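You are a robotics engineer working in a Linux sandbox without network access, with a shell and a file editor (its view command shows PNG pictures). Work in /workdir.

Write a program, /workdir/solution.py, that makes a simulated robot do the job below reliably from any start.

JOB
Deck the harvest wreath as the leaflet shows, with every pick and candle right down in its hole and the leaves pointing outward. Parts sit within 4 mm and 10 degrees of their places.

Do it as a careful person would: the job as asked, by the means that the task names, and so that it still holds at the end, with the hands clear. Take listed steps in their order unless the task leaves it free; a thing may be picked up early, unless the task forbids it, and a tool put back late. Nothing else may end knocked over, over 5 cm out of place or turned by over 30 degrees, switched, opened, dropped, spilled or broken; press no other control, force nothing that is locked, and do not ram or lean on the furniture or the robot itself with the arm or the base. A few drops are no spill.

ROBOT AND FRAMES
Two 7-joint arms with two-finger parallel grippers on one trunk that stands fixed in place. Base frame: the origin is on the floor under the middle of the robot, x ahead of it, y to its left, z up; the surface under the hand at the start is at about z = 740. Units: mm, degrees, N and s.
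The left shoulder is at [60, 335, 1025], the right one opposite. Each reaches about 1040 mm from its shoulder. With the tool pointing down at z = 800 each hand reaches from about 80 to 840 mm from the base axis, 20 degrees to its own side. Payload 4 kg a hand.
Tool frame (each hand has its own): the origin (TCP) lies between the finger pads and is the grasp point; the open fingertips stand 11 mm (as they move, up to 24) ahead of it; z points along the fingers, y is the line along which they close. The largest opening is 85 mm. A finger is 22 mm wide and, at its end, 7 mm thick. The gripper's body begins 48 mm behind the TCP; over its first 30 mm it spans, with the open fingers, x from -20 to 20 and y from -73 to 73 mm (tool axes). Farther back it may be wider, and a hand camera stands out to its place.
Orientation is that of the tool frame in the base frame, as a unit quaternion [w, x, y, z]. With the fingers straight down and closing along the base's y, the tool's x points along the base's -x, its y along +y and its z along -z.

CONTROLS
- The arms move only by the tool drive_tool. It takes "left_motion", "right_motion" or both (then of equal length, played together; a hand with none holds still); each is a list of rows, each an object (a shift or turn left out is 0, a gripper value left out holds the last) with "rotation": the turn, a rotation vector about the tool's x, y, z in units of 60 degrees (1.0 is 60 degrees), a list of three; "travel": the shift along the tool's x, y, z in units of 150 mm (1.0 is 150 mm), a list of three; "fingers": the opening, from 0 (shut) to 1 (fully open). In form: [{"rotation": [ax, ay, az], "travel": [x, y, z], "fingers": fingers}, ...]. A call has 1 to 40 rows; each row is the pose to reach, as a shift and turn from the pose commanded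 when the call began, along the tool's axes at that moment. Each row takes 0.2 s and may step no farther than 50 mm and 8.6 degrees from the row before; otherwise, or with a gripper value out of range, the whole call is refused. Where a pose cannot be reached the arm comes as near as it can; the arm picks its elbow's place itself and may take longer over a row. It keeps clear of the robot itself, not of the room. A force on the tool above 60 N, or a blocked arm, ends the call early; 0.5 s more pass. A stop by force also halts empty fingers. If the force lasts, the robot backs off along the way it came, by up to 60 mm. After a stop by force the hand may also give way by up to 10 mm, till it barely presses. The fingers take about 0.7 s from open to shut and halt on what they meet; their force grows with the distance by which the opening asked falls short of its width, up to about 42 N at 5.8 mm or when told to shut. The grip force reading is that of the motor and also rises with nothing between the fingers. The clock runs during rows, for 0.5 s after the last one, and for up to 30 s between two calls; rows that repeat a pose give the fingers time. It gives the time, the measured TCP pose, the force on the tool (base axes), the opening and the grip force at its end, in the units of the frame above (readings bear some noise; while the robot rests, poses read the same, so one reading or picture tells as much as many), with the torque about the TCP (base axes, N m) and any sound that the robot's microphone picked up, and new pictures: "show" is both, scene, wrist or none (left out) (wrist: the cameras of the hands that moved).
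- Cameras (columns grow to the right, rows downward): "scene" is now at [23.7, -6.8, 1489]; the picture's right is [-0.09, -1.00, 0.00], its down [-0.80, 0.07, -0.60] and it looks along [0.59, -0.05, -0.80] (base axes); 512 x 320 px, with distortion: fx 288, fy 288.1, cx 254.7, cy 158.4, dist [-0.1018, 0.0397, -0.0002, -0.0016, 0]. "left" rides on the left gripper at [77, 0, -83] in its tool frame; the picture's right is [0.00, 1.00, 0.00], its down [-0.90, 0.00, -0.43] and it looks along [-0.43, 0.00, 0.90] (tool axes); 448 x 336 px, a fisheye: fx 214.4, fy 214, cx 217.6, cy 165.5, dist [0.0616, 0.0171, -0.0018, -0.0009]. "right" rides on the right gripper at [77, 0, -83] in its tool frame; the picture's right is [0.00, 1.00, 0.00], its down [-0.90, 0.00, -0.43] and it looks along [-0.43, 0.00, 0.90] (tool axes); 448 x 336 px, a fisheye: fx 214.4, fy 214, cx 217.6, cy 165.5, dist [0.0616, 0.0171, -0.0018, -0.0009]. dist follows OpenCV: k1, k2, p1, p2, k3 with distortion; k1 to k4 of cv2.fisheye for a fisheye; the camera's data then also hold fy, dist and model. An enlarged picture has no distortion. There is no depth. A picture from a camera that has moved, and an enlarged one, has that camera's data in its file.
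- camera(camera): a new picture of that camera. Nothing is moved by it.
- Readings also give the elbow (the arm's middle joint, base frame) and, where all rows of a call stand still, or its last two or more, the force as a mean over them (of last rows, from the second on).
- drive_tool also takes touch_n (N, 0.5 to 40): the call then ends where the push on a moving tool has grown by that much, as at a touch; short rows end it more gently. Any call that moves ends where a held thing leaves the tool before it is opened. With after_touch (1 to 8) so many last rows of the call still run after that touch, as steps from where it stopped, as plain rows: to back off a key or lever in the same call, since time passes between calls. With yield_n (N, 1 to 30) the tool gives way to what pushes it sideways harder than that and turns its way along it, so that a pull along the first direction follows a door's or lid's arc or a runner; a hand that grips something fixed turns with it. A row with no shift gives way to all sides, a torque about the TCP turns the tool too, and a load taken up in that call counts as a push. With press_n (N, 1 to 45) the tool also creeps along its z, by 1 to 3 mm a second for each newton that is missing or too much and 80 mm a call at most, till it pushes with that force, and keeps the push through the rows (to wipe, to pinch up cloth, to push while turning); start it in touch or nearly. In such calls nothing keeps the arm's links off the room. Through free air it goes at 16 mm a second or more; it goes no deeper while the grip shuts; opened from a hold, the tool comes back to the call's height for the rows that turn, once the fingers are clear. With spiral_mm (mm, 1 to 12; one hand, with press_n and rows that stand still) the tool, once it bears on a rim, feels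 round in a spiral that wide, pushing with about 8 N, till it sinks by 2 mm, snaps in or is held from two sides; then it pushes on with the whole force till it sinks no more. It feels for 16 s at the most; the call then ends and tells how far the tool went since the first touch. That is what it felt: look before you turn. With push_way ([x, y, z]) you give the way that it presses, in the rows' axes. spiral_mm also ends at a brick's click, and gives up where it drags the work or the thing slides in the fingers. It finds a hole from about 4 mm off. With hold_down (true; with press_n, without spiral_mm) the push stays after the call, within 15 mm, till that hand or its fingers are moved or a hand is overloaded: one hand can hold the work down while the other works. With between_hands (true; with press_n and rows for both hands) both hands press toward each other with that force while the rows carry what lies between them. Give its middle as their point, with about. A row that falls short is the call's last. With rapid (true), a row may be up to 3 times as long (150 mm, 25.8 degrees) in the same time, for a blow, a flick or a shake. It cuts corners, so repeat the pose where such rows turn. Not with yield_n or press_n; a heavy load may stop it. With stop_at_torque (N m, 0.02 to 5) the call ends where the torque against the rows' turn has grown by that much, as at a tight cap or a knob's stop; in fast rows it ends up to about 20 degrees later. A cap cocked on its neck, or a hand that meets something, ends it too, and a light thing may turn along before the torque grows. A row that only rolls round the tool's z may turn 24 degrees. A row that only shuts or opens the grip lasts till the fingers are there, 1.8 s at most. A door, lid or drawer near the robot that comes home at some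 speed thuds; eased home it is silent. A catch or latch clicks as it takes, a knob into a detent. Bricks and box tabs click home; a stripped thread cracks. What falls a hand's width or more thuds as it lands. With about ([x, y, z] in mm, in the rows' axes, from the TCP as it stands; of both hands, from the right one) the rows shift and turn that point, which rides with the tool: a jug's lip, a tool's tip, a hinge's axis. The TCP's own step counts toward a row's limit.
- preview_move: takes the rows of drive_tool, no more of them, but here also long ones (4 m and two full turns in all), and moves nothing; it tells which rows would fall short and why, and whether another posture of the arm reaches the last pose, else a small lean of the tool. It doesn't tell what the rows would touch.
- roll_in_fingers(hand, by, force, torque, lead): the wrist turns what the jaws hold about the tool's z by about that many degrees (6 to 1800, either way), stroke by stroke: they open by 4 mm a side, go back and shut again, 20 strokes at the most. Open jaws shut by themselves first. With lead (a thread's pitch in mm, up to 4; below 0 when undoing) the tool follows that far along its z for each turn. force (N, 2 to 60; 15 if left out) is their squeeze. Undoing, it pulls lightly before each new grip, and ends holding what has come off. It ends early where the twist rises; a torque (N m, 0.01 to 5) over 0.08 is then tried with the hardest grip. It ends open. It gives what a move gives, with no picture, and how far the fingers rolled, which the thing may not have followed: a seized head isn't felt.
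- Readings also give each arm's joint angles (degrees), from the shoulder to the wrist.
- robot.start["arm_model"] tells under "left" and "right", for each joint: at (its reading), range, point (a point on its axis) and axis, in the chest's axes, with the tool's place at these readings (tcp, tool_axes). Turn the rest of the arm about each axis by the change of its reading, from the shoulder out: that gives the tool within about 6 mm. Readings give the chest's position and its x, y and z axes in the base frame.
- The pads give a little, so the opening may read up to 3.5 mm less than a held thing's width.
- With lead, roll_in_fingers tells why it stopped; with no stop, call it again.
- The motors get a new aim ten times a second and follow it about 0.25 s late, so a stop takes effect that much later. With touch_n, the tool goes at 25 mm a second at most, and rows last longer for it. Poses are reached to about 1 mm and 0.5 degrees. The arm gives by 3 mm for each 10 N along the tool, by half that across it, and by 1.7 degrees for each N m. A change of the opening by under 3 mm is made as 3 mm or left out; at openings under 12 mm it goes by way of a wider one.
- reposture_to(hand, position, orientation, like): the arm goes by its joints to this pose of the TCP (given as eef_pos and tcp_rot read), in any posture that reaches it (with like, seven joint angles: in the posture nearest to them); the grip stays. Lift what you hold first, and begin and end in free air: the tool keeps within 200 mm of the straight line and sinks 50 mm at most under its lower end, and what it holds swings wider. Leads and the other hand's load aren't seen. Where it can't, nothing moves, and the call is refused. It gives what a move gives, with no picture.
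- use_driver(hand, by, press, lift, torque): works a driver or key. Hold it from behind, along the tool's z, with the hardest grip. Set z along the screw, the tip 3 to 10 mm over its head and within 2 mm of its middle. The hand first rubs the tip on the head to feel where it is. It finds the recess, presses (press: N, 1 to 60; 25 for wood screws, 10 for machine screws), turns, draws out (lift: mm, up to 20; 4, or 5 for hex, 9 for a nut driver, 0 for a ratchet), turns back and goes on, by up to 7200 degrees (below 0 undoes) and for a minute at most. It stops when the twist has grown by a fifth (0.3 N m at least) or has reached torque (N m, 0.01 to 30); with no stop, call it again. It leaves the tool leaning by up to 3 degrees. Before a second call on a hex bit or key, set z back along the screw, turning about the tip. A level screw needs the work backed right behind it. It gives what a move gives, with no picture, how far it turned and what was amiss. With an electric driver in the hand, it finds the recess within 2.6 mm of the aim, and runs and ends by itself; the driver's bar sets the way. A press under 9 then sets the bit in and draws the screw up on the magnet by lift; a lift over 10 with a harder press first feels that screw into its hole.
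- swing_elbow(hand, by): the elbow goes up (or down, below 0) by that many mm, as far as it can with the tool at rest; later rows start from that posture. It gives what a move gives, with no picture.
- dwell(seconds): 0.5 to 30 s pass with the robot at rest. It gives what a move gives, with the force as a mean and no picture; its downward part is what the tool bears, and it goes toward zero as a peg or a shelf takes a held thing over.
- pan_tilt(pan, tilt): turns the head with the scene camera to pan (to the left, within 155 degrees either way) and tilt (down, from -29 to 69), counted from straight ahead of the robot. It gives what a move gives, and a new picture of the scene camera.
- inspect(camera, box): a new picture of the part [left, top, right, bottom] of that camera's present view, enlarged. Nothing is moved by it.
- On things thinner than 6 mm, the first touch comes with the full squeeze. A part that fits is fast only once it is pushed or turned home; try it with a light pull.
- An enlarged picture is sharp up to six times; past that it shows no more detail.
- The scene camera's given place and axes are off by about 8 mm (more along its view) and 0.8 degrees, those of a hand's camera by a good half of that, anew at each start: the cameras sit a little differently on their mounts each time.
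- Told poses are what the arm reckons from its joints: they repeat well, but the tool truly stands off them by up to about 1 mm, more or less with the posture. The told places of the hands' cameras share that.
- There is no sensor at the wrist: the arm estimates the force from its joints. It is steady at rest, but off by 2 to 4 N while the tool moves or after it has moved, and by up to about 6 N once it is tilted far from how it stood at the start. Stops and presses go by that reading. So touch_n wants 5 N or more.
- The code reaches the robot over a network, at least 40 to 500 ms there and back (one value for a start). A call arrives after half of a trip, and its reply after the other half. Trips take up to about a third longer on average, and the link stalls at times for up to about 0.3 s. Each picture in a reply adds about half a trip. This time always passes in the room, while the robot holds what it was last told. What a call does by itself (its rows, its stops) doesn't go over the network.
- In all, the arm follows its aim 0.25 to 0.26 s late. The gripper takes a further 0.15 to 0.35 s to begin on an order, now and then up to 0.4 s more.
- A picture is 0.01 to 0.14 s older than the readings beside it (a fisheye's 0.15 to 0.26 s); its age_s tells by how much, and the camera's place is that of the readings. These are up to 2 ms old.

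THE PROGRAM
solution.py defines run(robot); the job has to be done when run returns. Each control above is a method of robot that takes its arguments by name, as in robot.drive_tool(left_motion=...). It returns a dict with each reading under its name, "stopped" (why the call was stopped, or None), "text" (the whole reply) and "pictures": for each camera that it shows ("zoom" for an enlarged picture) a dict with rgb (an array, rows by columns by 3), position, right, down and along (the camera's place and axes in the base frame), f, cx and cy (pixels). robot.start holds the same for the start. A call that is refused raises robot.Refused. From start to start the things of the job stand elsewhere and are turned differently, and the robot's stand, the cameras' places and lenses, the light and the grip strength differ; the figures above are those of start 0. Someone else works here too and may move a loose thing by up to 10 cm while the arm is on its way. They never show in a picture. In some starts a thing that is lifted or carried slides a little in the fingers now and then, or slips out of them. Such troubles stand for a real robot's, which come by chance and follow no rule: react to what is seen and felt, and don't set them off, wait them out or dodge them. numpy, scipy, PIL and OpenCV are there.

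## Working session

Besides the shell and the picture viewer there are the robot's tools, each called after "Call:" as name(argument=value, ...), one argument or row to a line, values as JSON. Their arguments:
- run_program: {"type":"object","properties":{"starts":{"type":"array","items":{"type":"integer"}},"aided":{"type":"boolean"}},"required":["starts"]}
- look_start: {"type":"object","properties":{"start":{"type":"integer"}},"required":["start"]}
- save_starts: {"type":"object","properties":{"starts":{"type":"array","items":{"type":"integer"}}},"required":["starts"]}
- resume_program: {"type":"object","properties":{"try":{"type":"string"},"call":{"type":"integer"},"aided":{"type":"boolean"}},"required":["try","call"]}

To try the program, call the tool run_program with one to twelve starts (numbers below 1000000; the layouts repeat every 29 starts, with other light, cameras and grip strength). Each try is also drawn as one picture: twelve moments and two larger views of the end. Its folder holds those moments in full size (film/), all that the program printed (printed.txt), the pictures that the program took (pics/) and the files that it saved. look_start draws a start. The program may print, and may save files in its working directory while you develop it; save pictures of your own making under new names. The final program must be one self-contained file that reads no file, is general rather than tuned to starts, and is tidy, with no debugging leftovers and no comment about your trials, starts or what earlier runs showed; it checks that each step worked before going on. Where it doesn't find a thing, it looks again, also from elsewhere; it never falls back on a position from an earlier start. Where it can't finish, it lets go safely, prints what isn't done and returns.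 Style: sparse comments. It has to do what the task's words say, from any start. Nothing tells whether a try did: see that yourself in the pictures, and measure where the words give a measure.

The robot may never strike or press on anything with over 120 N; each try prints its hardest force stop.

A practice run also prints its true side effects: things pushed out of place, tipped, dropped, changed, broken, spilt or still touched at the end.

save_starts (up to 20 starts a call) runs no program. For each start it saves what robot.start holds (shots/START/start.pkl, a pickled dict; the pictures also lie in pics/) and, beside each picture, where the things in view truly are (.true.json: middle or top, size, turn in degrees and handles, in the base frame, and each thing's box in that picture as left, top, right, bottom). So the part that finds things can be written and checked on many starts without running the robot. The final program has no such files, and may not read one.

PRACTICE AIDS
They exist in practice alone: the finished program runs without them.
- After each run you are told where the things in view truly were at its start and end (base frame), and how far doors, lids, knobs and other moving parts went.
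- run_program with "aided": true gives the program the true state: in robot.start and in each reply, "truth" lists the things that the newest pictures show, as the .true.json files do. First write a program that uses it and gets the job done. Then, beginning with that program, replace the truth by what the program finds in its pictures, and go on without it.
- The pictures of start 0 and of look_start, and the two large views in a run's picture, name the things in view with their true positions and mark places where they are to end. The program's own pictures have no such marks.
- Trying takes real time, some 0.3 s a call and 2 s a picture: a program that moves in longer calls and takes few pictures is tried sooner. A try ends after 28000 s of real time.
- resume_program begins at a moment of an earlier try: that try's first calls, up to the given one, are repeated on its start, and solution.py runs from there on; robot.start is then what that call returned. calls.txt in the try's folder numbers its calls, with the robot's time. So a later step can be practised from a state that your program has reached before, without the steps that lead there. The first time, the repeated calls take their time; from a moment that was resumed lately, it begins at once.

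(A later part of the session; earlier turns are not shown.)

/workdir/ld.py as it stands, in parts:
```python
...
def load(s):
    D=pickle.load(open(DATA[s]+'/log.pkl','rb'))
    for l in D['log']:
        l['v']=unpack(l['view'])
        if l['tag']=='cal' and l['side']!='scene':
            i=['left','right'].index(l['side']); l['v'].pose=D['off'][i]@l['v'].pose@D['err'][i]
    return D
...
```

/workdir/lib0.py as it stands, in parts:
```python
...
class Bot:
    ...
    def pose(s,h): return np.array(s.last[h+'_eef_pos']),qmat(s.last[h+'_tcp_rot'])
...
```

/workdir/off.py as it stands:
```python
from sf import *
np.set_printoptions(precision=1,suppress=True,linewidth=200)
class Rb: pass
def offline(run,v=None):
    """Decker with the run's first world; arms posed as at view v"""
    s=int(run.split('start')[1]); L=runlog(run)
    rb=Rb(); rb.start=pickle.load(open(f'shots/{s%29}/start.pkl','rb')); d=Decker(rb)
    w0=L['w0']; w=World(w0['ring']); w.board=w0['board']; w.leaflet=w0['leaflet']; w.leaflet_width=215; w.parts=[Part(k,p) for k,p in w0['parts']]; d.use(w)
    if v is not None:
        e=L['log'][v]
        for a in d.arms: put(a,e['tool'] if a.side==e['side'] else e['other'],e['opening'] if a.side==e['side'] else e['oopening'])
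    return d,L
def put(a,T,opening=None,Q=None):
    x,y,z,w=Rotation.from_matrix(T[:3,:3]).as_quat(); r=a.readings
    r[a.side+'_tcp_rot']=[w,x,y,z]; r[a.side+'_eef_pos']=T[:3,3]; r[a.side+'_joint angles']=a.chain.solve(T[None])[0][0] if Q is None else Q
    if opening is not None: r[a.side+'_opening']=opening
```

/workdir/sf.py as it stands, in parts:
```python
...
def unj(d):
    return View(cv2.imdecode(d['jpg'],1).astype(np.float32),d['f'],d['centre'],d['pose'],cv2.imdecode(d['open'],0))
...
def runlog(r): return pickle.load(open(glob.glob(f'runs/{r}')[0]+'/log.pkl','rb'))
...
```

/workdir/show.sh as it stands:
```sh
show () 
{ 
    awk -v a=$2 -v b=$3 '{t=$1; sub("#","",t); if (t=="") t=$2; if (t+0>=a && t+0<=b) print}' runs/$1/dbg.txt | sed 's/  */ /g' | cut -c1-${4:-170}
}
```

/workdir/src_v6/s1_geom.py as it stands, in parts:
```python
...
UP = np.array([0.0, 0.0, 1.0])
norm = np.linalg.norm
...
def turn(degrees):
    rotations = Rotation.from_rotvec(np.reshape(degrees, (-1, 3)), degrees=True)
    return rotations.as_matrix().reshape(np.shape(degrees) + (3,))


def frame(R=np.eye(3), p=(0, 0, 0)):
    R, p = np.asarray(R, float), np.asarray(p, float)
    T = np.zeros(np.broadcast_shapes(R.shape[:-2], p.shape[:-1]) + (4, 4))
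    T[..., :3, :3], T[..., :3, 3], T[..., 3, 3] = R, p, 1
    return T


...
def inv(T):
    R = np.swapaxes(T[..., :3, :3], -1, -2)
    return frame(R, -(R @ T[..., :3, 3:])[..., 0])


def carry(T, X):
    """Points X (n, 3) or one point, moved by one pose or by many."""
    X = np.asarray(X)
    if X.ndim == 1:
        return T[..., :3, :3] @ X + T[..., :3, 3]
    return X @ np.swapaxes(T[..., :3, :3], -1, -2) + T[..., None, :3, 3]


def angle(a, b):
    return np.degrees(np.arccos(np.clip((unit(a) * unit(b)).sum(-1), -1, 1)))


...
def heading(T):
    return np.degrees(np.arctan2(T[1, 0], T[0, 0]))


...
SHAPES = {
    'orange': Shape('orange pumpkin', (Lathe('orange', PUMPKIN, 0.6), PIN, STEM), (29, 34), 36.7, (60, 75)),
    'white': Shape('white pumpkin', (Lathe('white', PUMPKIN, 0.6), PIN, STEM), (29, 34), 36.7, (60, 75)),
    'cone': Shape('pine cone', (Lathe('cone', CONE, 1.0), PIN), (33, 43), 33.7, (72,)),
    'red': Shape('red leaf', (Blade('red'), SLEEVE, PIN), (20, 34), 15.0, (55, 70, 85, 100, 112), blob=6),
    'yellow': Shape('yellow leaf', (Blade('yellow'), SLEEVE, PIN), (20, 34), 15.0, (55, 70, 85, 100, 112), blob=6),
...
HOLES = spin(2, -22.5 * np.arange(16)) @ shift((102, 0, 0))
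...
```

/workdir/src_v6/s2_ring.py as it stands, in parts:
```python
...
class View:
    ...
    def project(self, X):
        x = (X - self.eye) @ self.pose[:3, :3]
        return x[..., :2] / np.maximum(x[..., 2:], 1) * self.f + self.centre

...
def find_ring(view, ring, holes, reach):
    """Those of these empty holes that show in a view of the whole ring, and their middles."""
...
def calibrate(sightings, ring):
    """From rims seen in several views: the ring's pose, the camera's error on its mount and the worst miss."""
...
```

```bash
cd /workdir && source show.sh; show 037_start1014 150 800 150 | grep -v -E 'stop|reposture|insert [08] 1[56]'; cat > heldcmp.py <<'EOF'
from off import *
import sys
L=runlog(sys.argv[1]); C=dict(orange=26.3,white=26.3,cone=34.5,candle=43.5)
for h in L['held']:
    if float(sys.argv[2])<h['t']<float(sys.argv[3]):
        nm=SHAPES[h['kind']].name.split()[-1 if h['kind'] in('cone','candle') else 0]
        tr=[t for t in (h['truth'] or []) if nm in t['name']]
        P=h['tool']@h['pose']; c=carry(P,C.get(h['kind'],30)*UP)
        t=min(tr,key=lambda t:norm(t['centre']-c)) if tr else None
        print(h['tag'],round(h['t']),'f',h['f'],h['side'],h['kind'],c,angle(P[:3,2],UP).round(1),'inhand z',h['pose'][:3,2].round(2).tolist(),'tool',angle(h['tool'][:3,2],-UP).round(),None if t is None else (t['centre'],t['tilt']))
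EOF
python heldcmp.py 037_start1014 150 800
```

```text
# 156 c 12 v22 f1 confirm white 0.99 [-0.61 -0.08 -0.02] 0.46
# 163 c 12 v22 f1 grip 36.50 [-2. 0.3 1.2] [-0. -0.01 -0.22]
 182 c 13 v25 f1 measure [0.82 0.72 0.87] [2.11 1.7 0.2 ] 3.08
# 187 c 13 v26 f4 rims [ 9 11 12 13 14] [ 9 10 11 12 13 14] 0.31
# 187 c 13 v27 f5 own 0.79 0.27 0.10 [-0.21 -0.16 -0.14]
# 193 c 13 v27 f5 insert 12 -0.14 [ 0.06 -0.9 ] [ 0.6 -1.6 1.7]
# 199 c 13 v28 f6 confirm white 1.00 [ 0.44 -0.4 0.4 ] 0.45
 199 c 14 v28 f6 PICK orange [421.44 181.61 758.29] 109.81 left 11.27 [5.01] REST
# 210 c 14 v29 f7 confirm orange 0.93 [ 0.02 0.47 -0.02] 0.28
# 216 c 14 v29 f7 grip 36.70 [-1.3 0.6 -1. ] [ 0.23 0.44 -0.99]
 217 c 14 v29 f7 lay down
 257 c 16 v32 f7 add True orange [394.18 -6.64 757.88] 58.57 0.75 1150.44
 257 c 16 v32 f7 PICK orange [ 441.34 -224.08 769.31] 0.00 right 0.00 [16.54] direct
# 267 c 16 v33 f8 confirm orange 1.00 [-0.42 0.69 0.07] 0.01
# 274 c 16 v33 f8 grip 36.70 [-0.4 -0.1 2. ] [ 0.34 -0.49 -0.3 ]
 291 c 17 v36 f8 measure [0.67 0.71 0.79] [-2.7 2.71 -2.05] 5.97
# 308 c 17 v37 f11 rims [ 6 7 8 9 11] [ 5 6 7 8 9 11] 0.35
# 308 c 17 v38 f12 own 0.78 0.89 0.28 [ 0.59 -0.18 0.59]
 327 c 18 v41 f12 measure [0.95 0.63 0.83] [ 4.38 0.87 -2.06] 2.30
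 327 c 18 v41 f15 lay down
 354 c 18 v44 f15 add True orange [ 388.11 -135.26 768.38] 0.00 0.66 964.66
 354 c 19 v44 f15 PICK white [ 571.11 -202.96 782.84] 0.00 right 0.00 [6.87] direct
# 365 c 19 v45 f16 confirm white 1.00 [0.29 0.09 0.02] 0.00
# 371 c 19 v45 f16 grip 37.20 [-1.5 -2.3 0.4] [0.91 0.71 0.07]
 376 c 19 v46 f16 rims [2 3 4 5 7] [2 3 4 5 6 7] 2.89
# 376 c 19 v47 f17 own 0.74 0.32 0.04 [-0.19 -0.2 -0.15]
# 382 c 19 v47 f17 insert 4 -0.62 [ 0.15 -0.72] [-0.6 -2.4 4. ]
# 387 c 19 v48 f18 confirm white 1.00 [0.88 0.64 0.3 ] 0.63
 387 c 20 v48 f18 PICK orange [ 388.11 -135.26 768.38] 0.00 right 0.00 [32.67] direct
# 393 c 20 v49 f19 confirm orange 0.88 [ 0.23 1.29 -0.15] 0.00
# 399 c 20 v49 f19 grip 36.50 [0. 0.2 2.1] [-0.04 0.28 -0.26]
 409 c 21 v52 f19 measure [0.57 1. 0.82] [ 2.67 3.1 -3.56] 5.14
 409 c 21 v52 f22 lay down
 432 c 21 v55 f22 add True orange [ 391.06 -135.45 767.95] 0.00 0.64 931.80
 432 c 22 v55 f22 PICK orange [ 391.06 -135.45 767.95] 0.00 right 0.00 [31.81] direct
# 439 c 22 v56 f23 confirm orange 0.98 [-1. 0.06 0.05] 0.01
# 446 c 22 v56 f23 grip 36.70 [0.5 0.1 1.6] [-0.05 0.14 -0.18]
 455 c 22 v59 f23 measure [0.99 0.79 0.37] [-2.71 2.84 -3.34] 0.79
 461 c 23 v60 f26 rims [ 8 9 10 11] [ 8 9 10 11] 2.77
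# 461 c 23 v61 f27 own 0.31 0.36 0.14 [0.28 0.03 0.22]
 476 c 23 v64 f27 measure [0.99 0.78 0.39] [-0.16 -0.17 -0.22] 0.32
# 482 c 24 v65 f30 rims [ 8 9 10 11] [ 3 7 8 9 10 11] 0.72
# 482 c 24 v66 f31 own 0.35 0.41 0.17 [0.33 0.08 0.25]
 517 c 25 v69 f31 measure [0.99 0.81 0.41] [-0.41 -0.23 -0.02] 0.30
# 523 c 25 v70 f34 rims [ 8 9 10 11] [ 3 7 8 9 10 11] 0.21
 523 c 25 v71 f35 own 0.28 0.44 0.14 [0.35 0.07 0.27]
 531 c 26 v74 f35 measure [0.99 0.82 0.39] [ 0.17 0.3 -0.4 ] 0.18
# 537 c 26 v75 f38 rims [ 8 9 10 11] [ 8 9 10 11] 0.62
# 537 c 26 v76 f39 own 0.30 0.34 0.18 [0.27 0.06 0.21]
 550 c 26 v76 f39 insert 8 17.04 [3.14 3.72] [-0.5 1.2 2.3]
 558 c 26 v76 f39 insert 8 17.04 [-4.86 2.42] [0.1 0.1 2.9]
 562 c 26 v76 f39 insert 8 17.04 [-5.06 -2.18] [ 0.5 -0.1 2.1]
# 570 c 26 v76 f39 insert 8 0.34 [ 4.04 -3.58] [-0.3 0.9 5.8]
# 576 c 26 v77 f40 confirm orange 1.00 [-0.79 0.73 0.22] 0.85
 576 c 27 v77 f40 PICK orange [394.18 -6.64 757.88] 58.57 right 19.11 [6.32] direct
# 596 c 27 v78 f41 confirm orange 1.00 [ 0.79 0.9 -0.06] 1.70
# 602 c 27 v78 f41 grip 36.70 [-0.7 0.5 1.3] [0.37 0.63 0.42]
 621 c 28 v81 f41 measure [1. 0.35 1. ] [ 2.88 -0.65 -2.37] 2.04
 626 c 28 v82 f44 rims [ 0 1 2 14 15] [ 0 1 2 3 13 14 15] 2.52
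# 626 c 28 v83 f45 own 0.82 0.34 1.62 [-0.19 -1.18 0.09]
 644 c 29 v86 f45 measure [0.38 0.21 0.99] [-1.87 1.07 2.93] 1.64
 650 c 29 v87 f48 rims [ 0 1 2 13 14 15] [ 0 1 2 3 13 14 15] 2.10
# 650 c 29 v88 f49 own 0.77 0.25 1.18 [ 0.14 -0.87 -0.01]
 688 c 30 v91 f49 measure [0.42 0.22 0.93] [ 1.38 1.03 -1.85] 4.49
 695 c 30 v92 f52 rims [ 0 1 2 14 15] [ 0 1 2 3 13 14 15] 2.05
# 695 c 30 v93 f53 own 0.86 0.33 0.51 [ 0.21 -0.55 0.05]
# 725 c 30 v93 f53 insert 0 -1.38 [ 2.6 -3.61] [3.3 0.8 4. ]
# 730 c 30 v94 f54 confirm orange 0.97 [-0.58 -2.66 -0.89] 0.75
# 743 c 30 v97 f54 rims [ 1 2 3 5 6 7 9 10 11 13 14 15] [ 1 2 3 5 6 7 9 10 11 13 14 15] 0.47
# 743 c 30 v97 f54 seat white 12 [ 1.1 -1.22 0. ] 0.78
# 743 c 30 v97 f54 seat white 4 [ 0.99 -1.49 0. ] 0.87
# 743 c 30 v97 f54 seat orange 8 [ 0.64 -1.09 0. ] 0.84
# 743 c 30 v97 f54 seat orange 0 [ 1. -1.24 0. ] 0.80
 743 c 31 v97 f54 PICK cone [ 640.88 -203.98 789.14] 0.00 right 0.00 [13.09] direct
# 753 c 31 v98 f55 confirm cone 0.90 [-0.59 0.23 0.13] 0.00
# 759 c 31 v98 f55 grip 33.60 [1.4 0.4 1.9] [ 1. -0.25 -0.94]
 764 c 31 v99 f55 rims [1 2 3 6 7] [1 2 3 6 7] 3.32
# 764 c 31 v100 f56 own 0.74 0.20 0.10 [-0.16 -0.18 -0.08]
 770 c 31 v100 f56 firm 3 13.38
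# 771 c 31 v100 f56 insert 3 -0.62 [-0.37 -0.29] [ 0.2 -0.7 -0.1]
# 777 c 31 v101 f57 confirm cone 0.97 [-0.35 -0.59 0.34] 0.28
 777 c 32 v101 f57 PICK cone [ 711.43 -204.11 789.97] 0.00 right 0.00 [14.75] direct
# 784 c 32 v102 f58 confirm cone 0.87 [ 0.45 -0.08 0. ] 0.00
# 790 c 32 v102 f58 grip 33.60 [ 0.3 -0.2 1.9] [ 0.01 0.3 -0.73]
measure 182 f 1 left white [390.9  -1.5 861.6] 2.8 inhand z [-0.03, -0.04, -1.0] tool 0.0 ([390.0, -1.0, 861.0], 1)
own 187 f 4 left white [606.3  83.9 874.8] 0.1 inhand z [-0.03, -0.04, -1.0] tool 3.0 ([604.0, 84.0, 874.0], 2)
measure 291 f 8 right orange [393.9   0.4 863. ] 5.8 inhand z [0.03, -0.1, -0.99] tool 0.0 ([393.0, 0.0, 864.0], 1)
own 308 f 11 right orange [495.6 -16.6 874.7] 0.3 inhand z [0.03, -0.1, -0.99] tool 6.0 ([496.0, -18.0, 876.0], 5)
measure 327 f 12 right orange [392.3   1.5 864.7] 5.8 inhand z [-0.01, -0.1, -1.0] tool 0.0 ([393.0, -2.0, 864.0], 1)
own 376 f 16 right white [ 605.8 -117.5  875.3] 0.2 inhand z [0.0, 0.0, -1.0] tool 0.0 ([606.0, -119.0, 875.0], 1)
measure 409 f 19 right orange [394.3  -0.5 864.8] 5.1 inhand z [-0.01, -0.09, -1.0] tool 0.0 ([393.0, -1.0, 865.0], 0)
measure 455 f 23 right orange [394.2   2.4 864.8] 0.6 inhand z [0.0, -0.01, -1.0] tool 0.0 ([393.0, 0.0, 865.0], 0)
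own 461 f 26 right orange [503.6 -12.1 874.8] 0.4 inhand z [0.0, -0.01, -1.0] tool 0.0 ([502.0, -11.0, 875.0], 0)
measure 476 f 27 right orange [393.6   2.5 864.6] 0.8 inhand z [-0.0, -0.01, -1.0] tool 0.0 ([392.0, 0.0, 865.0], 0)
own 482 f 30 right orange [501.8 -12.9 874.4] 0.1 inhand z [-0.0, -0.02, -1.0] tool 1.0 ([501.0, -11.0, 874.0], 1)
measure 517 f 31 right orange [393.4   2.  864.3] 0.6 inhand z [0.0, -0.01, -1.0] tool 0.0 ([392.0, -1.0, 865.0], 1)
own 523 f 34 right orange [502.8 -12.4 874.7] 0.2 inhand z [-0.0, -0.02, -1.0] tool 1.0 ([502.0, -10.0, 875.0], 1)
measure 531 f 35 right orange [394.    2.5 865.4] 0.7 inhand z [0.0, -0.01, -1.0] tool 0.0 ([393.0, -1.0, 865.0], 0)
own 537 f 38 right orange [502.1 -12.1 875.1] 0.3 inhand z [0.0, -0.01, -1.0] tool 1.0 ([500.0, -11.0, 875.0], 0)
measure 621 f 41 right orange [391.1   9.1 860.7] 41.5 inhand z [-0.67, -0.0, -0.74] tool 0.0 ([393.0, 7.0, 859.0], 42)
own 626 f 44 right orange [647.6   4.5 874.9] 1.5 inhand z [-0.67, 0.02, -0.75] tool 42.0 ([650.0, 5.0, 874.0], 1)
measure 644 f 45 right orange [390.6   7.1 857.5] 42.0 inhand z [-0.67, -0.0, -0.74] tool 0.0 ([392.0, 7.0, 859.0], 42)
own 650 f 48 right orange [648.9   6.  876.1] 1.3 inhand z [-0.67, 0.02, -0.74] tool 42.0 ([648.0, 8.0, 877.0], 1)
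measure 688 f 49 right orange [390.8   7.4 858.1] 45.9 inhand z [-0.72, -0.02, -0.69] tool 0.0 ([393.0, 7.0, 859.0], 46)
own 695 f 52 right orange [644.4   8.1 875.9] 0.6 inhand z [-0.72, -0.01, -0.69] tool 46.0 ([643.0, 10.0, 876.0], 1)
own 764 f 55 right cone [ 642.2 -108.1  882.6] 0.2 inhand z [0.0, 0.0, -1.0] tool 0.0 ([642.0, -109.0, 882.0], 2)
```

```bash
cd /workdir && sed -n 172,241p src/s2_ring.py; grep -h 'set up' runs/03[4-7]_*/dbg.txt | cut -c1-220 | sed 's/  */ /g'; OMP_NUM_THREADS=1 python sf.py 037_start1014 v:0-7 f:23-26,41-44 4 320
```

```text
def calibrate(sightings, ring):
    """From rims seen in several views: the ring's pose, the camera's error on its mount and the worst miss."""
    def unpack(x):
        return level(*x[:4]), frame(turn(x[7:]), x[4:7])

    def misses(x):
        posed, error = unpack(x)
        out = [0.6 * (x[2] - RING_TOP), 0.12 * x[4:7], 1.2 * x[7:]]
        for view, holes, uv in sightings:
            seen = carry(inv(view.pose @ error), (posed @ HOLES[holes])[:, :3, 3])
            miss = seen[:, :2] - (uv - view.centre) / view.f * seen[:, 2:]
            out += [3 * (miss - miss.mean(0)).ravel(), 2 * miss.mean(0)]
        return np.hstack(out)

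    start = np.r_[ring[:3, 3], heading(ring), np.zeros(6)]
    start = least_squares(misses, start, loss='soft_l1').x
    fit = least_squares(misses, start, loss='cauchy', f_scale=1.5)
    return *unpack(fit.x), np.abs(fit.fun[7:]).max() / 2


def surfaces(view):
    """Masks of the table, of wood and of paper."""
    red, blue, light = np.moveaxis(tones(cv2.blur(view.rgb, (3, 3))), -1, 0)
    masks = ((red < -0.04) & (blue > -0.3),
             (red > 0.06) & (red < 0.3) & (blue < -0.2),
             (red > -0.02) & (blue > -0.2) & (light > 4.8))
    return [(mask * view.open).astype(np.float32) for mask in masks]


def align(views, borders, pose, points, normals, thickness):
    """The pose slid over the table till these edge points lie where each view's border map falls from 1 to -1."""
    for reach in (50, 20, 8, 5):
        P, N, s = carry(pose, points), normals @ pose[:3, :3].T, np.linspace(-reach, reach, 41)
        rows, offsets = [], []
        for view, border in zip(views, borders):
            edge = P - np.outer(((view.eye - P) * N).sum(1) > 0, thickness * UP)
            side = view.sample(edge[:, None] + N[:, None] * s[:, None], border)
            crossing = np.cumsum(side, 1).argmax(1)
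            near = np.take_along_axis(side, np.clip(crossing[:, None] + (-6, -2, 3, 7), 0, 40), 1)
            good = near @ (1, 1, -1, -1) > 3
            rows.append(np.c_[normals[:, :2], np.cross(points, normals)[:, 2] * np.pi / 180][good])
            offsets.append(s[crossing[good]] + reach / 40)
        rows, offsets = np.concatenate(rows), np.concatenate(offsets)
        if len(rows) < 20:
            return None
        x = least_squares(lambda x: np.r_[rows @ x - offsets, 0.01 * x], np.zeros(3), loss='soft_l1', f_scale=0.5).x
        pose = pose @ level(x[0], x[1], 0, x[2])
    return pose


def find_board(views, board):
    borders = [wood - table for table, wood, _ in map(surfaces, views)]
    (a, b), t = BOARD_SIZE, np.linspace(-0.95, 0.95, 40)[:, None]
    sides = [((a, 0, 0), (0, b, 0)), ((-a, 0, 0), (0, b, 0)), ((0, b, 0), (a, 0, 0)), ((0, -b, 0), (a, 0, 0))]
    points = np.concatenate([middle + t * along for middle, along in sides])
    return align(views, borders, board, points, np.repeat(unit([middle for middle, _ in sides]), 40, 0), BOARD_THICK)


def find_leaflet(views, leaflet):
    """The middle of the leaflet's foot, or None."""
    borders = [paper - table for table, _, paper in map(surfaces, views)]
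    across = np.outer(np.arange(-320, 321, 4), (0, 1, 0))
    leaflet = align(views, borders, leaflet, across[20:-20:2], np.tile((-1, 0, 0), (len(across[20:-20:2]), 1)), 0)
    if leaflet is None:
        return None
    margin = carry(leaflet @ spin(1, LEAFLET_LEAN), across + 4 * UP)
    paper = np.sign(sum(view.sample(margin, border) for view, border in zip(views, borders)))
    return leaflet @ shift(across[np.convolve(paper, np.ones(int(LEAFLET_SIZE[0] / 2)), 'same').argmax()])


 140 c 11 v20 f0 set up [605.68 -15.03 775.9 ] 0.07 16 [0.17 0.01 0.21] [ 0.12 -0.56 0.25] [ 0.38 -0.14 0.58] [-0.38 0.14 -0.58]
 134 c 12 v20 f0 set up [662.31 69.99 775.72] -0.93 16 [-0.19 -0.3 0.55] [-0.51 0.69 0.33] [-0.16 0.07 -0.68] [ 0.16 -0.07 0.68]
 146 c 12 v20 f0 set up [702.97 -23.33 775.12] 0.90 16 [-0.25 -0.1 0.49] [-0.49 0.39 -0.04] [ 0.67 0.48 -0.36] [-0.67 -0.48 0.36]
 123 c 11 v20 f0 set up [672.36 -31.34 775.34] -1.15 16 [ 0.11 0.32 -0.13] [0.88 0.4 0.45] [ 0.4 0. -0.05] [-0.4 -0. 0.05]
 145 c 13 v20 f0 set up [702.92 -23.37 775.11] 0.90 16 [-0.15 -0.33 0.75] [-0.54 0.62 -0.06] [ 0.57 0.62 -0.41] [-0.57 -0.62 0.41]
 131 c 13 v20 f0 set up [609.24 -66.96 775.63] -1.83 16 [-0.18 0.16 0.63] [0.5 0.54 0.22] [ 0.48 0.06 -0.21] [-0.48 -0.06 0.21]
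 155 c 13 v20 f0 set up [605.24 -65.57 774.4 ] -0.14 16 [0.4 0.19 0.44] [-0.14 -0.89 0.15] [-0.53 -0.57 0.05] [ 0.53 0.57 -0.05]
 125 c 13 v20 f0 set up [605.04 -15.12 775.23] 0.16 16 [0.34 0.22 0.39] [ 0.35 -0.92 0.08] [ 0.01 -0.63 0.07] [-0.01 0.63 -0.07]
 131 c 13 v20 f0 set up [620.05 -1.66 775.71] -1.49 16 [-0.21 0.16 0.23] [0.59 0.65 0.58] [ 0.73 0.36 -0.25] [-0.73 -0.36 0.25]
 145 c 13 v22 f0 set up [606.02 -14.53 775.21] 0.26 16 [-0.49 0.16 0.68] [0.67 0.57 0.54] [ 0.99 0.22 -0.68] [-0.99 -0.22 0.68]
 121 c 12 v20 f0 set up [606.16 -5.57 775.66] 0.20 16 [-0. -0.21 0.52] [-0.82 0.24 0.36] [-0.49 0.18 -0.17] [ 0.49 -0.18 0.17]
 124 c 13 v20 f0 set up [602.9 -7.1 775.74] -0.31 16 [-0. -0.21 0.48] [-0.51 0.32 0.12] [-0.07 0.15 -0.44] [ 0.07 -0.15 0.44]
 146 c 13 v20 f0 set up [604.83 -14.79 775.88] -0.13 16 [-0.19 -0.1 0.39] [-0.13 0.7 0.41] [0. 0.57 0.13] [-0. -0.57 -0.13]
 141 c 12 v20 f0 set up [605.2 -14.52 775.85] 0.01 16 [-0.22 0.1 0.41] [0.19 0.53 0.01] [ 0.23 0.15 -0.44] [-0.23 -0.15 0.44]
 233 c 16 v35 f0 set up [600.32 -33.12 775.37] -4.57 16 [ 0.03 -0.39 0.16] [-0.62 -0.2 0.02] [-0.38 -0.08 -0.15] [0.38 0.08 0.15]
 142 c 13 v20 f0 set up [603.45 -4.19 775.27] -2.63 16 [0.21 0.1 0.45] [ 0.59 -0.69 0.23] [ 0.25 -0.68 -0.01] [-0.25 0.68 0.01]
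 130 c 11 v20 f0 set up [619.99 -1.77 775.82] -1.46 16 [-0.35 -0.06 0.48] [0.56 0.61 0.49] [ 0.84 0.45 -0.34] [-0.84 -0.45 0.34]
 141 c 12 v21 f0 set up [606.65 -14.74 775.92] 0.04 16 [-0.33 0.07 0.36] [0.57 0.64 0.39] [ 1.67 0.05 -0.02] [-1.67 -0.05 0.02]
 129 c 11 v20 f0 set up [605.28 -15.27 775.06] -0.15 16 [0.3 0.24 0.34] [ 0.47 -0.8 0.33] [ 0.16 -0.25 -0.18] [-0.16 0.25 0.18]
 161 c 11 v20 f0 set up [ 604.86 -114.73 775.37] 0.13 16 [-0.16 0.18 0.25] [0.76 0.22 0. ] [ 0.5 -0.05 -0.46] [-0.5 0.05 0.46]
 145 c 11 v20 f0 set up [618.74 -32.28 775.63] 1.98 16 [ 0.18 -0.25 0.35] [-0.16 -0.76 0.06] [ 0.18 -0.56 -0.26] [-0.18 0.56 0.26]
 143 c 11 v20 f0 set up [704.86 -72.28 775.48] -0.34 16 [0.35 0.06 0.17] [-0.19 -0.48 0.28] [ 0.07 -0.36 -0.27] [-0.07 0.36 0.27]
 126 c 11 v20 f0 set up [665.82 -25.53 775.53] 4.60 16 [-0.37 0.03 0.72] [-0.02 0.5 0.02] [ 0.26 0.35 -0.11] [-0.26 -0.35 0.11]
 176 c 11 v20 f0 set up [612.17 -61.04 775.71] -0.71 16 [-0.02 -0.29 0.51] [-0.93 0.26 0.32] [-0.35 0. -0.05] [ 0.35 -0. 0.05]
 130 c 12 v20 f0 set up [605.64 34.97 774.95] -0.10 16 [-0.18 0.17 0.32] [0.34 0.45 0.19] [0.12 0.82 0.34] [-0.12 -0.82 -0.34]
 148 c 13 v22 f0 set up [ 617.91 -129.66 774.6 ] -0.02 16 [-0.12 -0. 0.27] [0.46 0.5 0.06] [ 1.62 -1.28 -0.86] [-1.62 1.28 0.86]
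 121 c 11 v20 f0 set up [604.66 -14.48 775.38] 0.03 16 [-0.4 0.14 0.59] [0.4 0.75 0.07] [-0.04 0.29 -0.43] [ 0.04 -0.29 0.43]
 137 c 11 v20 f0 set up [607.28 -20.71 775.32] 0.30 16 [-0.13 0.23 0.43] [ 0.73 -0.07 0.1 ] [ 0.17 -0.55 -0.05] [-0.17 0.55 0.05]
```

View /workdir/v/a.png

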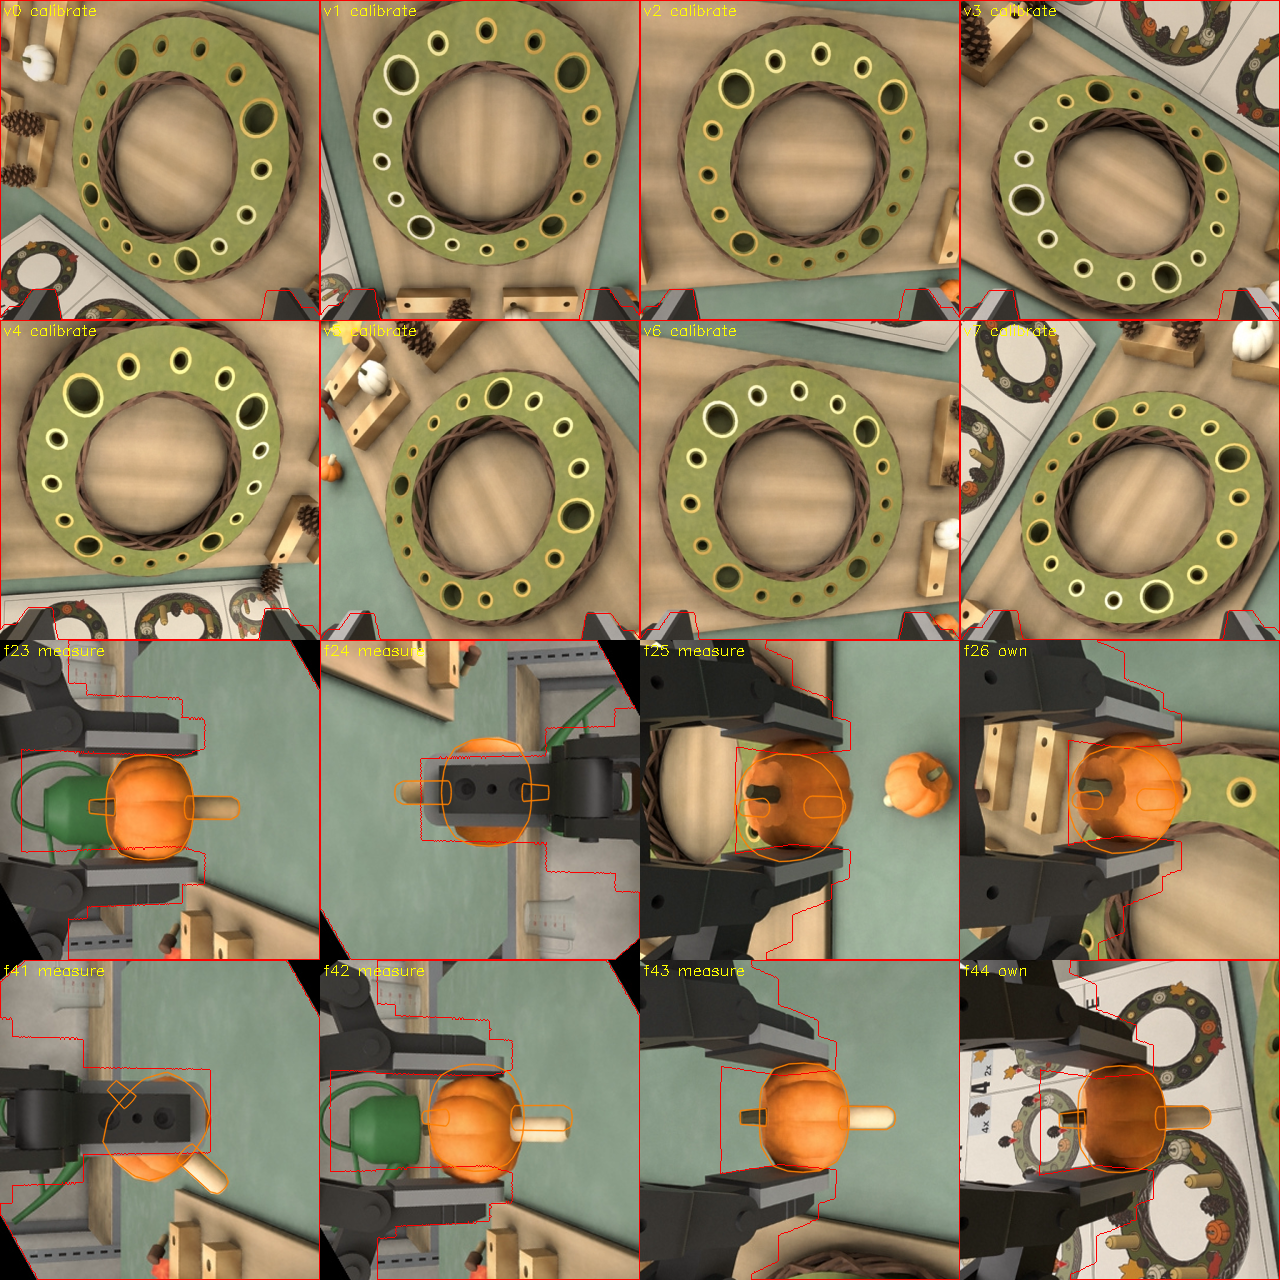

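```bash
cd /workdir && cat > calext.py <<'EOF'
from off import *
import glob,sys
rows={}
for d in sorted(sum([glob.glob(f'runs/{r}_*') for r in sys.argv[2:]],[])):
    try: L=pickle.load(open(d+'/log.pkl','rb')); ring=L['w0']['ring']
    except Exception: continue
    fin=[t for f in L['final'] for t in f if 'ring' in t['name']][0]
    S=[]
    for i,e in enumerate(L['log']):
        if e['tag']!='calibrate': continue
        v=unj(e['view']); holes,c=find_ring(v,ring,range(16),110)
        if len(holes)<11: continue
        uv=v.project(c); v.rgb=v.open=None
        S.append((e['side'],v,holes,uv,e['tool'],e['t']))
    rows[d[5:]]=dict(ring=ring,S=S,true=fin['centre'],err={e['side']:e['error'] for e in L['log']})
pickle.dump(rows,open(sys.argv[1],'wb'))
EOF
export OMP_NUM_THREADS=1; (python calext.py /tmp/c1.pkl 036 034 028 & python calext.py /tmp/c2.pkl 037 017 018 ; wait); cat > calres.py <<'EOF'
from off import *
import sys
R={**pickle.load(open('/tmp/c1.pkl','rb')),**pickle.load(open('/tmp/c2.pkl','rb'))}
def resid(S,ring,error):
    out=[]
    for view,holes,uv in S:
        seen=carry(inv(view.pose@error),(ring@HOLES[holes])[:,:3,3]); miss=seen[:,:2]-(uv-view.centre)/view.f*seen[:,2:]
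        out.append(np.r_[miss.mean(0),(miss-miss.mean(0)).std()])
    return np.array(out)
if __name__=='__main__':
  for k in sys.argv[1:]:
    r=R[k]; print(k,r['true'])
    for side in('left','right'):
        S=[s[1:4] for s in r['S'] if s[0]==side]
        for sub in ([S[:4]] + ([S[-4:],S] if len(S)>4 else [])):
            ring,err,miss=calibrate(sub,r['ring'])
            np.set_printoptions(precision=2)
            print(' ',side,len(sub),ring[:3,3],err[:3,3],Rotation.from_matrix(err[:3,:3]).as_rotvec(degrees=True),round(miss,2),resid(S,ring,err).round(1).tolist())
EOF
python calres.py 037_start1014 036_start1014 037_start1028 036_start1019 037_start1027 037_start1025
```

```text
037_start1014 [605.0, -15.0, 762.0]
  left 4 [604.99 -14.78 775.95] [-1.82  4.15  2.2 ] [-0.43 -0.45  0.3 ] 0.5 [[0.0, -0.5, 0.1], [0.1, 0.0, 0.0], [-0.1, 0.3, 0.1], [0.0, 0.1, 0.1]]
  right 4 [607.93 -15.83 773.67] [2.08 0.78 1.77] [-0.64  0.07 -0.44] 4.26 [[-4.3, -0.0, 0.1], [0.3, 3.1, 0.2], [0.2, 0.1, 0.1], [-1.5, -0.2, 0.1], [-2.5, -2.6, 0.3]]
  right 4 [608.34 -14.73 775.9 ] [-0.84  0.4  -0.58] [-0.74  0.1  -0.44] 2.5 [[0.0, 1.9, 0.4], [1.9, 1.8, 0.2], [2.5, 0.0, 0.1], [-0.3, 0.0, 0.1], [-0.2, -0.4, 0.2]]
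  right 5 [607.39 -14.33 775.15] [0.12 1.92 0.44] [-0.58  0.1  -0.51] 1.41 [[-0.5, -0.2, 0.2], [0.5, 1.4, 0.4], [1.1, 0.1, 0.2], [-0.4, 0.2, 0.1], [-0.1, -1.1, 0.2]]
036_start1014 [605.0, -15.0, 762.0]
  left 4 [605.02 -14.75 775.9 ] [-1.65  3.99  2.36] [-0.46 -0.51  0.24] 0.44 [[-0.0, -0.4, 0.1], [-0.0, 0.0, 0.0], [-0.0, 0.3, 0.1], [0.1, 0.1, 0.1]]
  right 4 [608.   -15.71 773.53] [2.11 0.77 1.87] [-0.63  0.05 -0.41] 3.93 [[-3.9, -0.0, 0.1], [0.4, 3.0, 0.2], [0.1, 0.0, 0.1], [-1.5, -0.1, 0.1], [-2.5, -2.5, 0.3], [-1.3, 2.0, 0.3]]
  right 4 [607.02 -14.3  774.53] [1.22 2.42 0.85] [-0.49  0.04 -0.81] 1.35 [[-0.6, -1.1, 0.1], [0.0, 1.6, 0.5], [0.5, 0.3, 0.2], [-0.3, 0.4, 0.1], [0.0, -1.3, 0.1], [-0.1, -0.3, 0.1]]
  right 6 [607.36 -14.21 774.64] [0.66 1.81 0.95] [-0.56  0.07 -0.59] 1.47 [[-0.5, -0.5, 0.1], [0.3, 1.5, 0.4], [0.6, 0.2, 0.2], [-0.5, 0.4, 0.2], [-0.3, -1.1, 0.1], [0.4, -0.1, 0.1]]
037_start1028 [617.0, -128.0, 762.0]
  left 4 [ 616.32 -128.36  775.48] [0.83 4.84 3.75] [-0.05 -0.05  0.5 ] 0.53 [[0.2, 0.1, 0.1], [-0.0, 0.1, 0.1], [-0.2, -0.0, 0.1], [-0.0, -0.1, 0.0]]
  right 4 [ 620.44 -129.64  775.49] [ 2.89 -4.35 -3.78] [ 0.1   0.12 -0.1 ] 3.28 [[-0.4, 0.1, 0.2], [2.6, 1.5, 0.1], [0.3, -0.2, 0.2], [-3.3, -2.1, 0.1], [-0.1, -3.5, 0.4], [-1.1, -2.0, 0.2]]
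  right 4 [ 619.47 -130.87  773.78] [ 2.85 -5.36 -2.94] [0.21 0.21 0.07] 1.95 [[-1.4, 3.8, 0.4], [1.4, 4.1, 0.4], [1.6, 0.6, 0.2], [-2.0, 0.2, 0.1], [-0.2, -0.6, 0.1], [0.2, -0.2, 0.1]]
  right 6 [ 619.86 -130.1   773.86] [ 2.25 -5.4  -2.61] [ 0.17  0.18 -0.02] 2.92 [[-0.5, 2.7, 0.3], [2.3, 2.9, 0.2], [1.6, 0.4, 0.2], [-1.9, -0.0, 0.1], [-0.1, -1.3, 0.2], [0.2, -0.5, 0.1]]
036_start1019 [601.0, -33.0, 762.0]
  left 4 [600.71 -33.05 775.52] [-1.49  2.54 -0.31] [-0.41  0.4   0.17] 0.38 [[0.2, 0.3, 0.1], [-0.0, -0.0, 0.1], [0.1, -0.4, 0.1], [-0.2, 0.1, 0.1]]
  right 4 [599.93 -33.17 775.22] [ 0.34 -5.15  1.88] [0.2  0.28 0.01] 0.75 [[0.2, 0.1, 0.1], [0.0, 0.1, 0.1], [-0.2, -0.2, 0.1], [-0.0, 0.1, 0.1]]
037_start1027 [605.0, 35.0, 762.0]
  left 4 [605.5   34.16 774.62] [-2.77 -5.33  4.75] [0.36 0.05 0.36] 0.78 [[0.1, 0.0, 0.1], [-0.0, -0.1, 0.0], [0.1, 0.3, 0.1], [-0.2, -0.2, 0.1]]
  right 4 [605.76  35.78 775.3 ] [ 3.95 -1.79 -5.72] [ 0.16 -0.06 -0.13] 0.36 [[-0.3, -0.0, 0.1], [0.2, 0.1, 0.1], [0.0, 0.0, 0.1], [0.0, -0.1, 0.0]]
037_start1025 [666.0, -26.0, 762.0]
  left 2 [665.39 -25.66 774.9 ] [ 1.03 -1.02 -9.59] [-0.08  0.37 -0.01] 0.2 [[0.2, -0.1, 0.1], [-0.1, 0.1, 0.0]]
  right 4 [666.09 -25.17 775.42] [-2.03  1.81 -4.2 ] [ 0.04  0.71 -0.13] 0.48 [[-0.2, 0.4, 0.1], [0.0, 0.3, 0.1], [0.4, -0.2, 0.1], [-0.1, -0.5, 0.1]]
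```

```bash
cd /workdir && cat > calres2.py <<'EOF'
from calres import *
np.set_printoptions(precision=2)
M={'left':[],'right':[]}
for k,r in R.items():
    for side in M:
        S=[s[1:4] for s in r['S'] if s[0]==side]
        if len(S)>=4:
            ring,err,miss=calibrate(S[:4],r['ring']); M[side].append((round(miss,1),k))
for s in M: print(s,len(M[s]),np.percentile([m for m,_ in M[s]],[25,50,75,90]),sorted(M[s])[::-1][:8])
def pnp(view,holes,uv,ring):
    def f(x):
        seen=carry(inv(view.pose@frame(turn(x[3:]),x[:3])),(ring@HOLES[holes])[:,:3,3]); return (seen[:,:2]-(uv-view.centre)/view.f*seen[:,2:]).ravel()
    fit=least_squares(f,np.zeros(6),loss='soft_l1',f_scale=0.2); return fit.x,fit.fun.std()
for k in ('037_start1014','036_start1014','037_start1028','037_start1027'):
    r=R[k]; ring=calibrate([s[1:4] for s in r['S'] if s[0]=='left'][:4],r['ring'])[0]; print(k)
    for side,v,holes,uv,tool,t in r['S']:
        x,e=pnp(v,holes,uv,ring); print('  ',side,t,x,round(e,2),'hit',(x[:2]+np.radians([x[4],-x[3]])*300),'f',round(v.f),'tool',tool[:3,3].round(),round(heading(tool)),len(holes))
EOF
OMP_NUM_THREADS=1 python calres2.py
```

```text
left 51 [0.4  0.5  0.75 1.  ] [(np.float64(1.7), '018_start87'), (np.float64(1.5), '018_start84'), (np.float64(1.4), '018_start86'), (np.float64(1.3), '034_start1009'), (np.float64(1.1), '017_start71'), (np.float64(1.0), '036_start1006'), (np.float64(1.0), '018_start79'), (np.float64(1.0), '017_start72')]
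right 56 [0.5 0.6 1.  1.4] [(np.float64(4.3), '037_start1014'), (np.float64(3.9), '036_start1014'), (np.float64(3.3), '037_start1028'), (np.float64(1.9), '034_start1002'), (np.float64(1.5), '036_start1012'), (np.float64(1.5), '034_start1009'), (np.float64(1.3), '036_start1011'), (np.float64(1.3), '028_start209')]
037_start1014
   left 6.9 [-2.29  4.25  2.28 -0.32 -0.36  0.3 ] 0.05 hit [-4.15  5.95] f 409 tool [606. 114. 949.] -160 16
   left 12.5 [-1.63  4.59  2.27 -0.36 -0.46  0.29] 0.03 hit [-4.06  6.45] f 409 tool [608.  -9. 985.] -90 16
   left 21.4 [-2.02  3.89  1.89 -0.54 -0.44  0.29] 0.05 hit [-4.3   6.71] f 409 tool [594.  39. 980.] 3 16
   left 30.6 [-1.08  4.29  2.37 -0.42 -0.59  0.31] 0.06 hit [-4.15  6.47] f 409 tool [458. -32. 919.] 39 16
   right 41.3 [ 0.33  1.47 -1.35 -0.37  0.   -0.59] 0.05 hit [0.35 3.41] f 410 tool [571. -69. 974.] -177 16
   right 49.3 [-0.2   2.59  1.25 -0.96 -0.11 -0.59] 0.07 hit [-0.76  7.61] f 411 tool [ 636. -151.  934.] 46 16
   right 54.9 [ 0.33  3.14 -0.21 -0.84  0.37 -0.49] 0.05 hit [2.28 7.56] f 409 tool [559.  45. 968.] 4 16
   right 64.2 [ 1.88  3.05 -1.35 -0.49  0.07 -0.55] 0.03 hit [2.27 5.63] f 409 tool [504.  86. 922.] -74 16
   right 68.5 [ 1.7   1.64 -0.57 -0.45  0.2  -0.36] 0.03 hit [2.75 3.99] f 412 tool [615. -21. 986.] -90 16
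036_start1014
   left 7.0 [-2.35  4.16  2.26 -0.36 -0.38  0.24] 0.04 hit [-4.36  6.03] f 409 tool [606. 114. 949.] -160 16
   left 12.6 [-1.95  4.34  2.45 -0.39 -0.47  0.27] 0.03 hit [-4.39  6.4 ] f 409 tool [608.  -9. 985.] -90 16
   left 21.5 [-2.27  4.12  2.22 -0.49 -0.41  0.27] 0.05 hit [-4.39  6.67] f 409 tool [595.  39. 980.] 3 16
   left 30.9 [-1.05  3.95  2.56 -0.47 -0.61  0.23] 0.05 hit [-4.23  6.44] f 410 tool [458. -32. 919.] 39 16
   right 41.6 [ 0.51  1.31 -1.33 -0.38  0.02 -0.64] 0.03 hit [0.64 3.32] f 410 tool [571. -70. 972.] -177 16
   right 49.7 [-0.04  2.1   1.11 -1.04 -0.13 -0.6 ] 0.07 hit [-0.74  7.52] f 409 tool [ 636. -151.  934.] 46 16
   right 55.2 [ 0.18  3.2  -0.02 -0.81  0.41 -0.5 ] 0.07 hit [2.34 7.44] f 410 tool [559.  45. 968.] 4 16
   right 64.7 [ 2.02  2.84 -1.58 -0.52  0.06 -0.58] 0.02 hit [2.33 5.54] f 409 tool [504.  86. 921.] -74 16
   right 69.0 [ 1.86  1.58 -0.42 -0.44  0.2  -0.42] 0.03 hit [2.89 3.89] f 409 tool [615. -22. 985.] -90 16
   right 80.8 [ 0.51  1.79 -1.25 -0.73 -0.05 -0.73] 0.03 hit [0.24 5.63] f 410 tool [507. -71. 946.] 97 16
037_start1028
   left 7.4 [ 0.68  5.09  3.74 -0.03  0.01  0.54] 0.05 hit [0.74 5.25] f 412 tool [589. -64. 974.] 177 16
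   left 15.8 [ 0.52  4.9   3.96 -0.04  0.    0.52] 0.1 hit [0.55 5.13] f 409 tool [652.  19. 933.] -46 15
   left 29.3 [ 1.18  5.61  3.83  0.09 -0.14  0.48] 0.03 hit [0.47 5.15] f 409 tool [ 574. -118.  978.] 0 16
   left 38.7 [ 0.96  4.67  3.69 -0.07 -0.07  0.49] 0.02 hit [0.58 5.02] f 409 tool [ 532. -116.  959.] -89 16
   right 51.8 [-1.5  -4.14 -3.61  0.05  0.2  -0.7 ] 0.02 hit [-0.48 -4.39] f 409 tool [ 544. -271.  916.] 66 16
   right 56.8 [-0.92 -2.53 -4.04 -0.02  0.6  -0.39] 0.06 hit [ 2.23 -2.43] f 409 tool [ 589. -122.  982.] 61 16
   right 62.8 [ 1.62 -1.35 -1.72  0.08  0.73 -0.24] 0.11 hit [ 5.43 -1.79] f 409 tool [ 629. -202.  973.] -34 15
   right 74.0 [ 1.13 -1.82 -5.16  0.21  0.05 -0.62] 0.02 hit [ 1.41 -2.92] f 410 tool [ 469. -106.  920.] -39 16
   right 78.6 [ 1.8  -1.   -5.11  0.56  0.24 -0.37] 0.06 hit [ 3.06 -3.94] f 409 tool [510. -40. 929.] 7 16
   right 83.1 [ 1.35 -1.2  -3.88  0.26  0.44 -0.62] 0.02 hit [ 3.66 -2.56] f 410 tool [ 526. -149.  964.] -33 16
037_start1027
   left 7.5 [-3.16 -4.64  4.97  0.48  0.15  0.34] 0.05 hit [-2.37 -7.17] f 409 tool [618. 150. 949.] -160 16
   left 17.0 [-3.02 -5.81  4.75  0.29  0.09  0.39] 0.03 hit [-2.57 -7.32] f 410 tool [587. -17. 977.] -115 16
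   left 23.7 [-2.67 -5.53  4.69  0.27  0.04  0.39] 0.13 hit [-2.44 -6.93] f 409 tool [625.  32. 985.] 0 16
   left 35.9 [-2.67 -5.62  4.63  0.34 -0.01  0.32] 0.03 hit [-2.7  -7.41] f 406 tool [470.   3. 920.] 39 16
   right 41.6 [ 2.61 -1.12 -5.78  0.05 -0.13  0.02] 0.02 hit [ 1.94 -1.38] f 409 tool [ 580. -108.  933.] 134 16
   right 52.4 [ 3.94 -1.33 -4.39  0.06 -0.14  0.05] 0.07 hit [ 3.19 -1.67] f 412 tool [538.  71. 972.] 86 16
   right 58.0 [ 5.43 -1.9  -5.    0.15 -0.08  0.11] 0.05 hit [ 5.01 -2.69] f 406 tool [606.  30. 985.] 0 16
   right 69.4 [ 4.7  -1.88 -5.41  0.22  0.08  0.07] 0.02 hit [ 5.14 -3.05] f 409 tool [452.  58. 921.] -39 16
```

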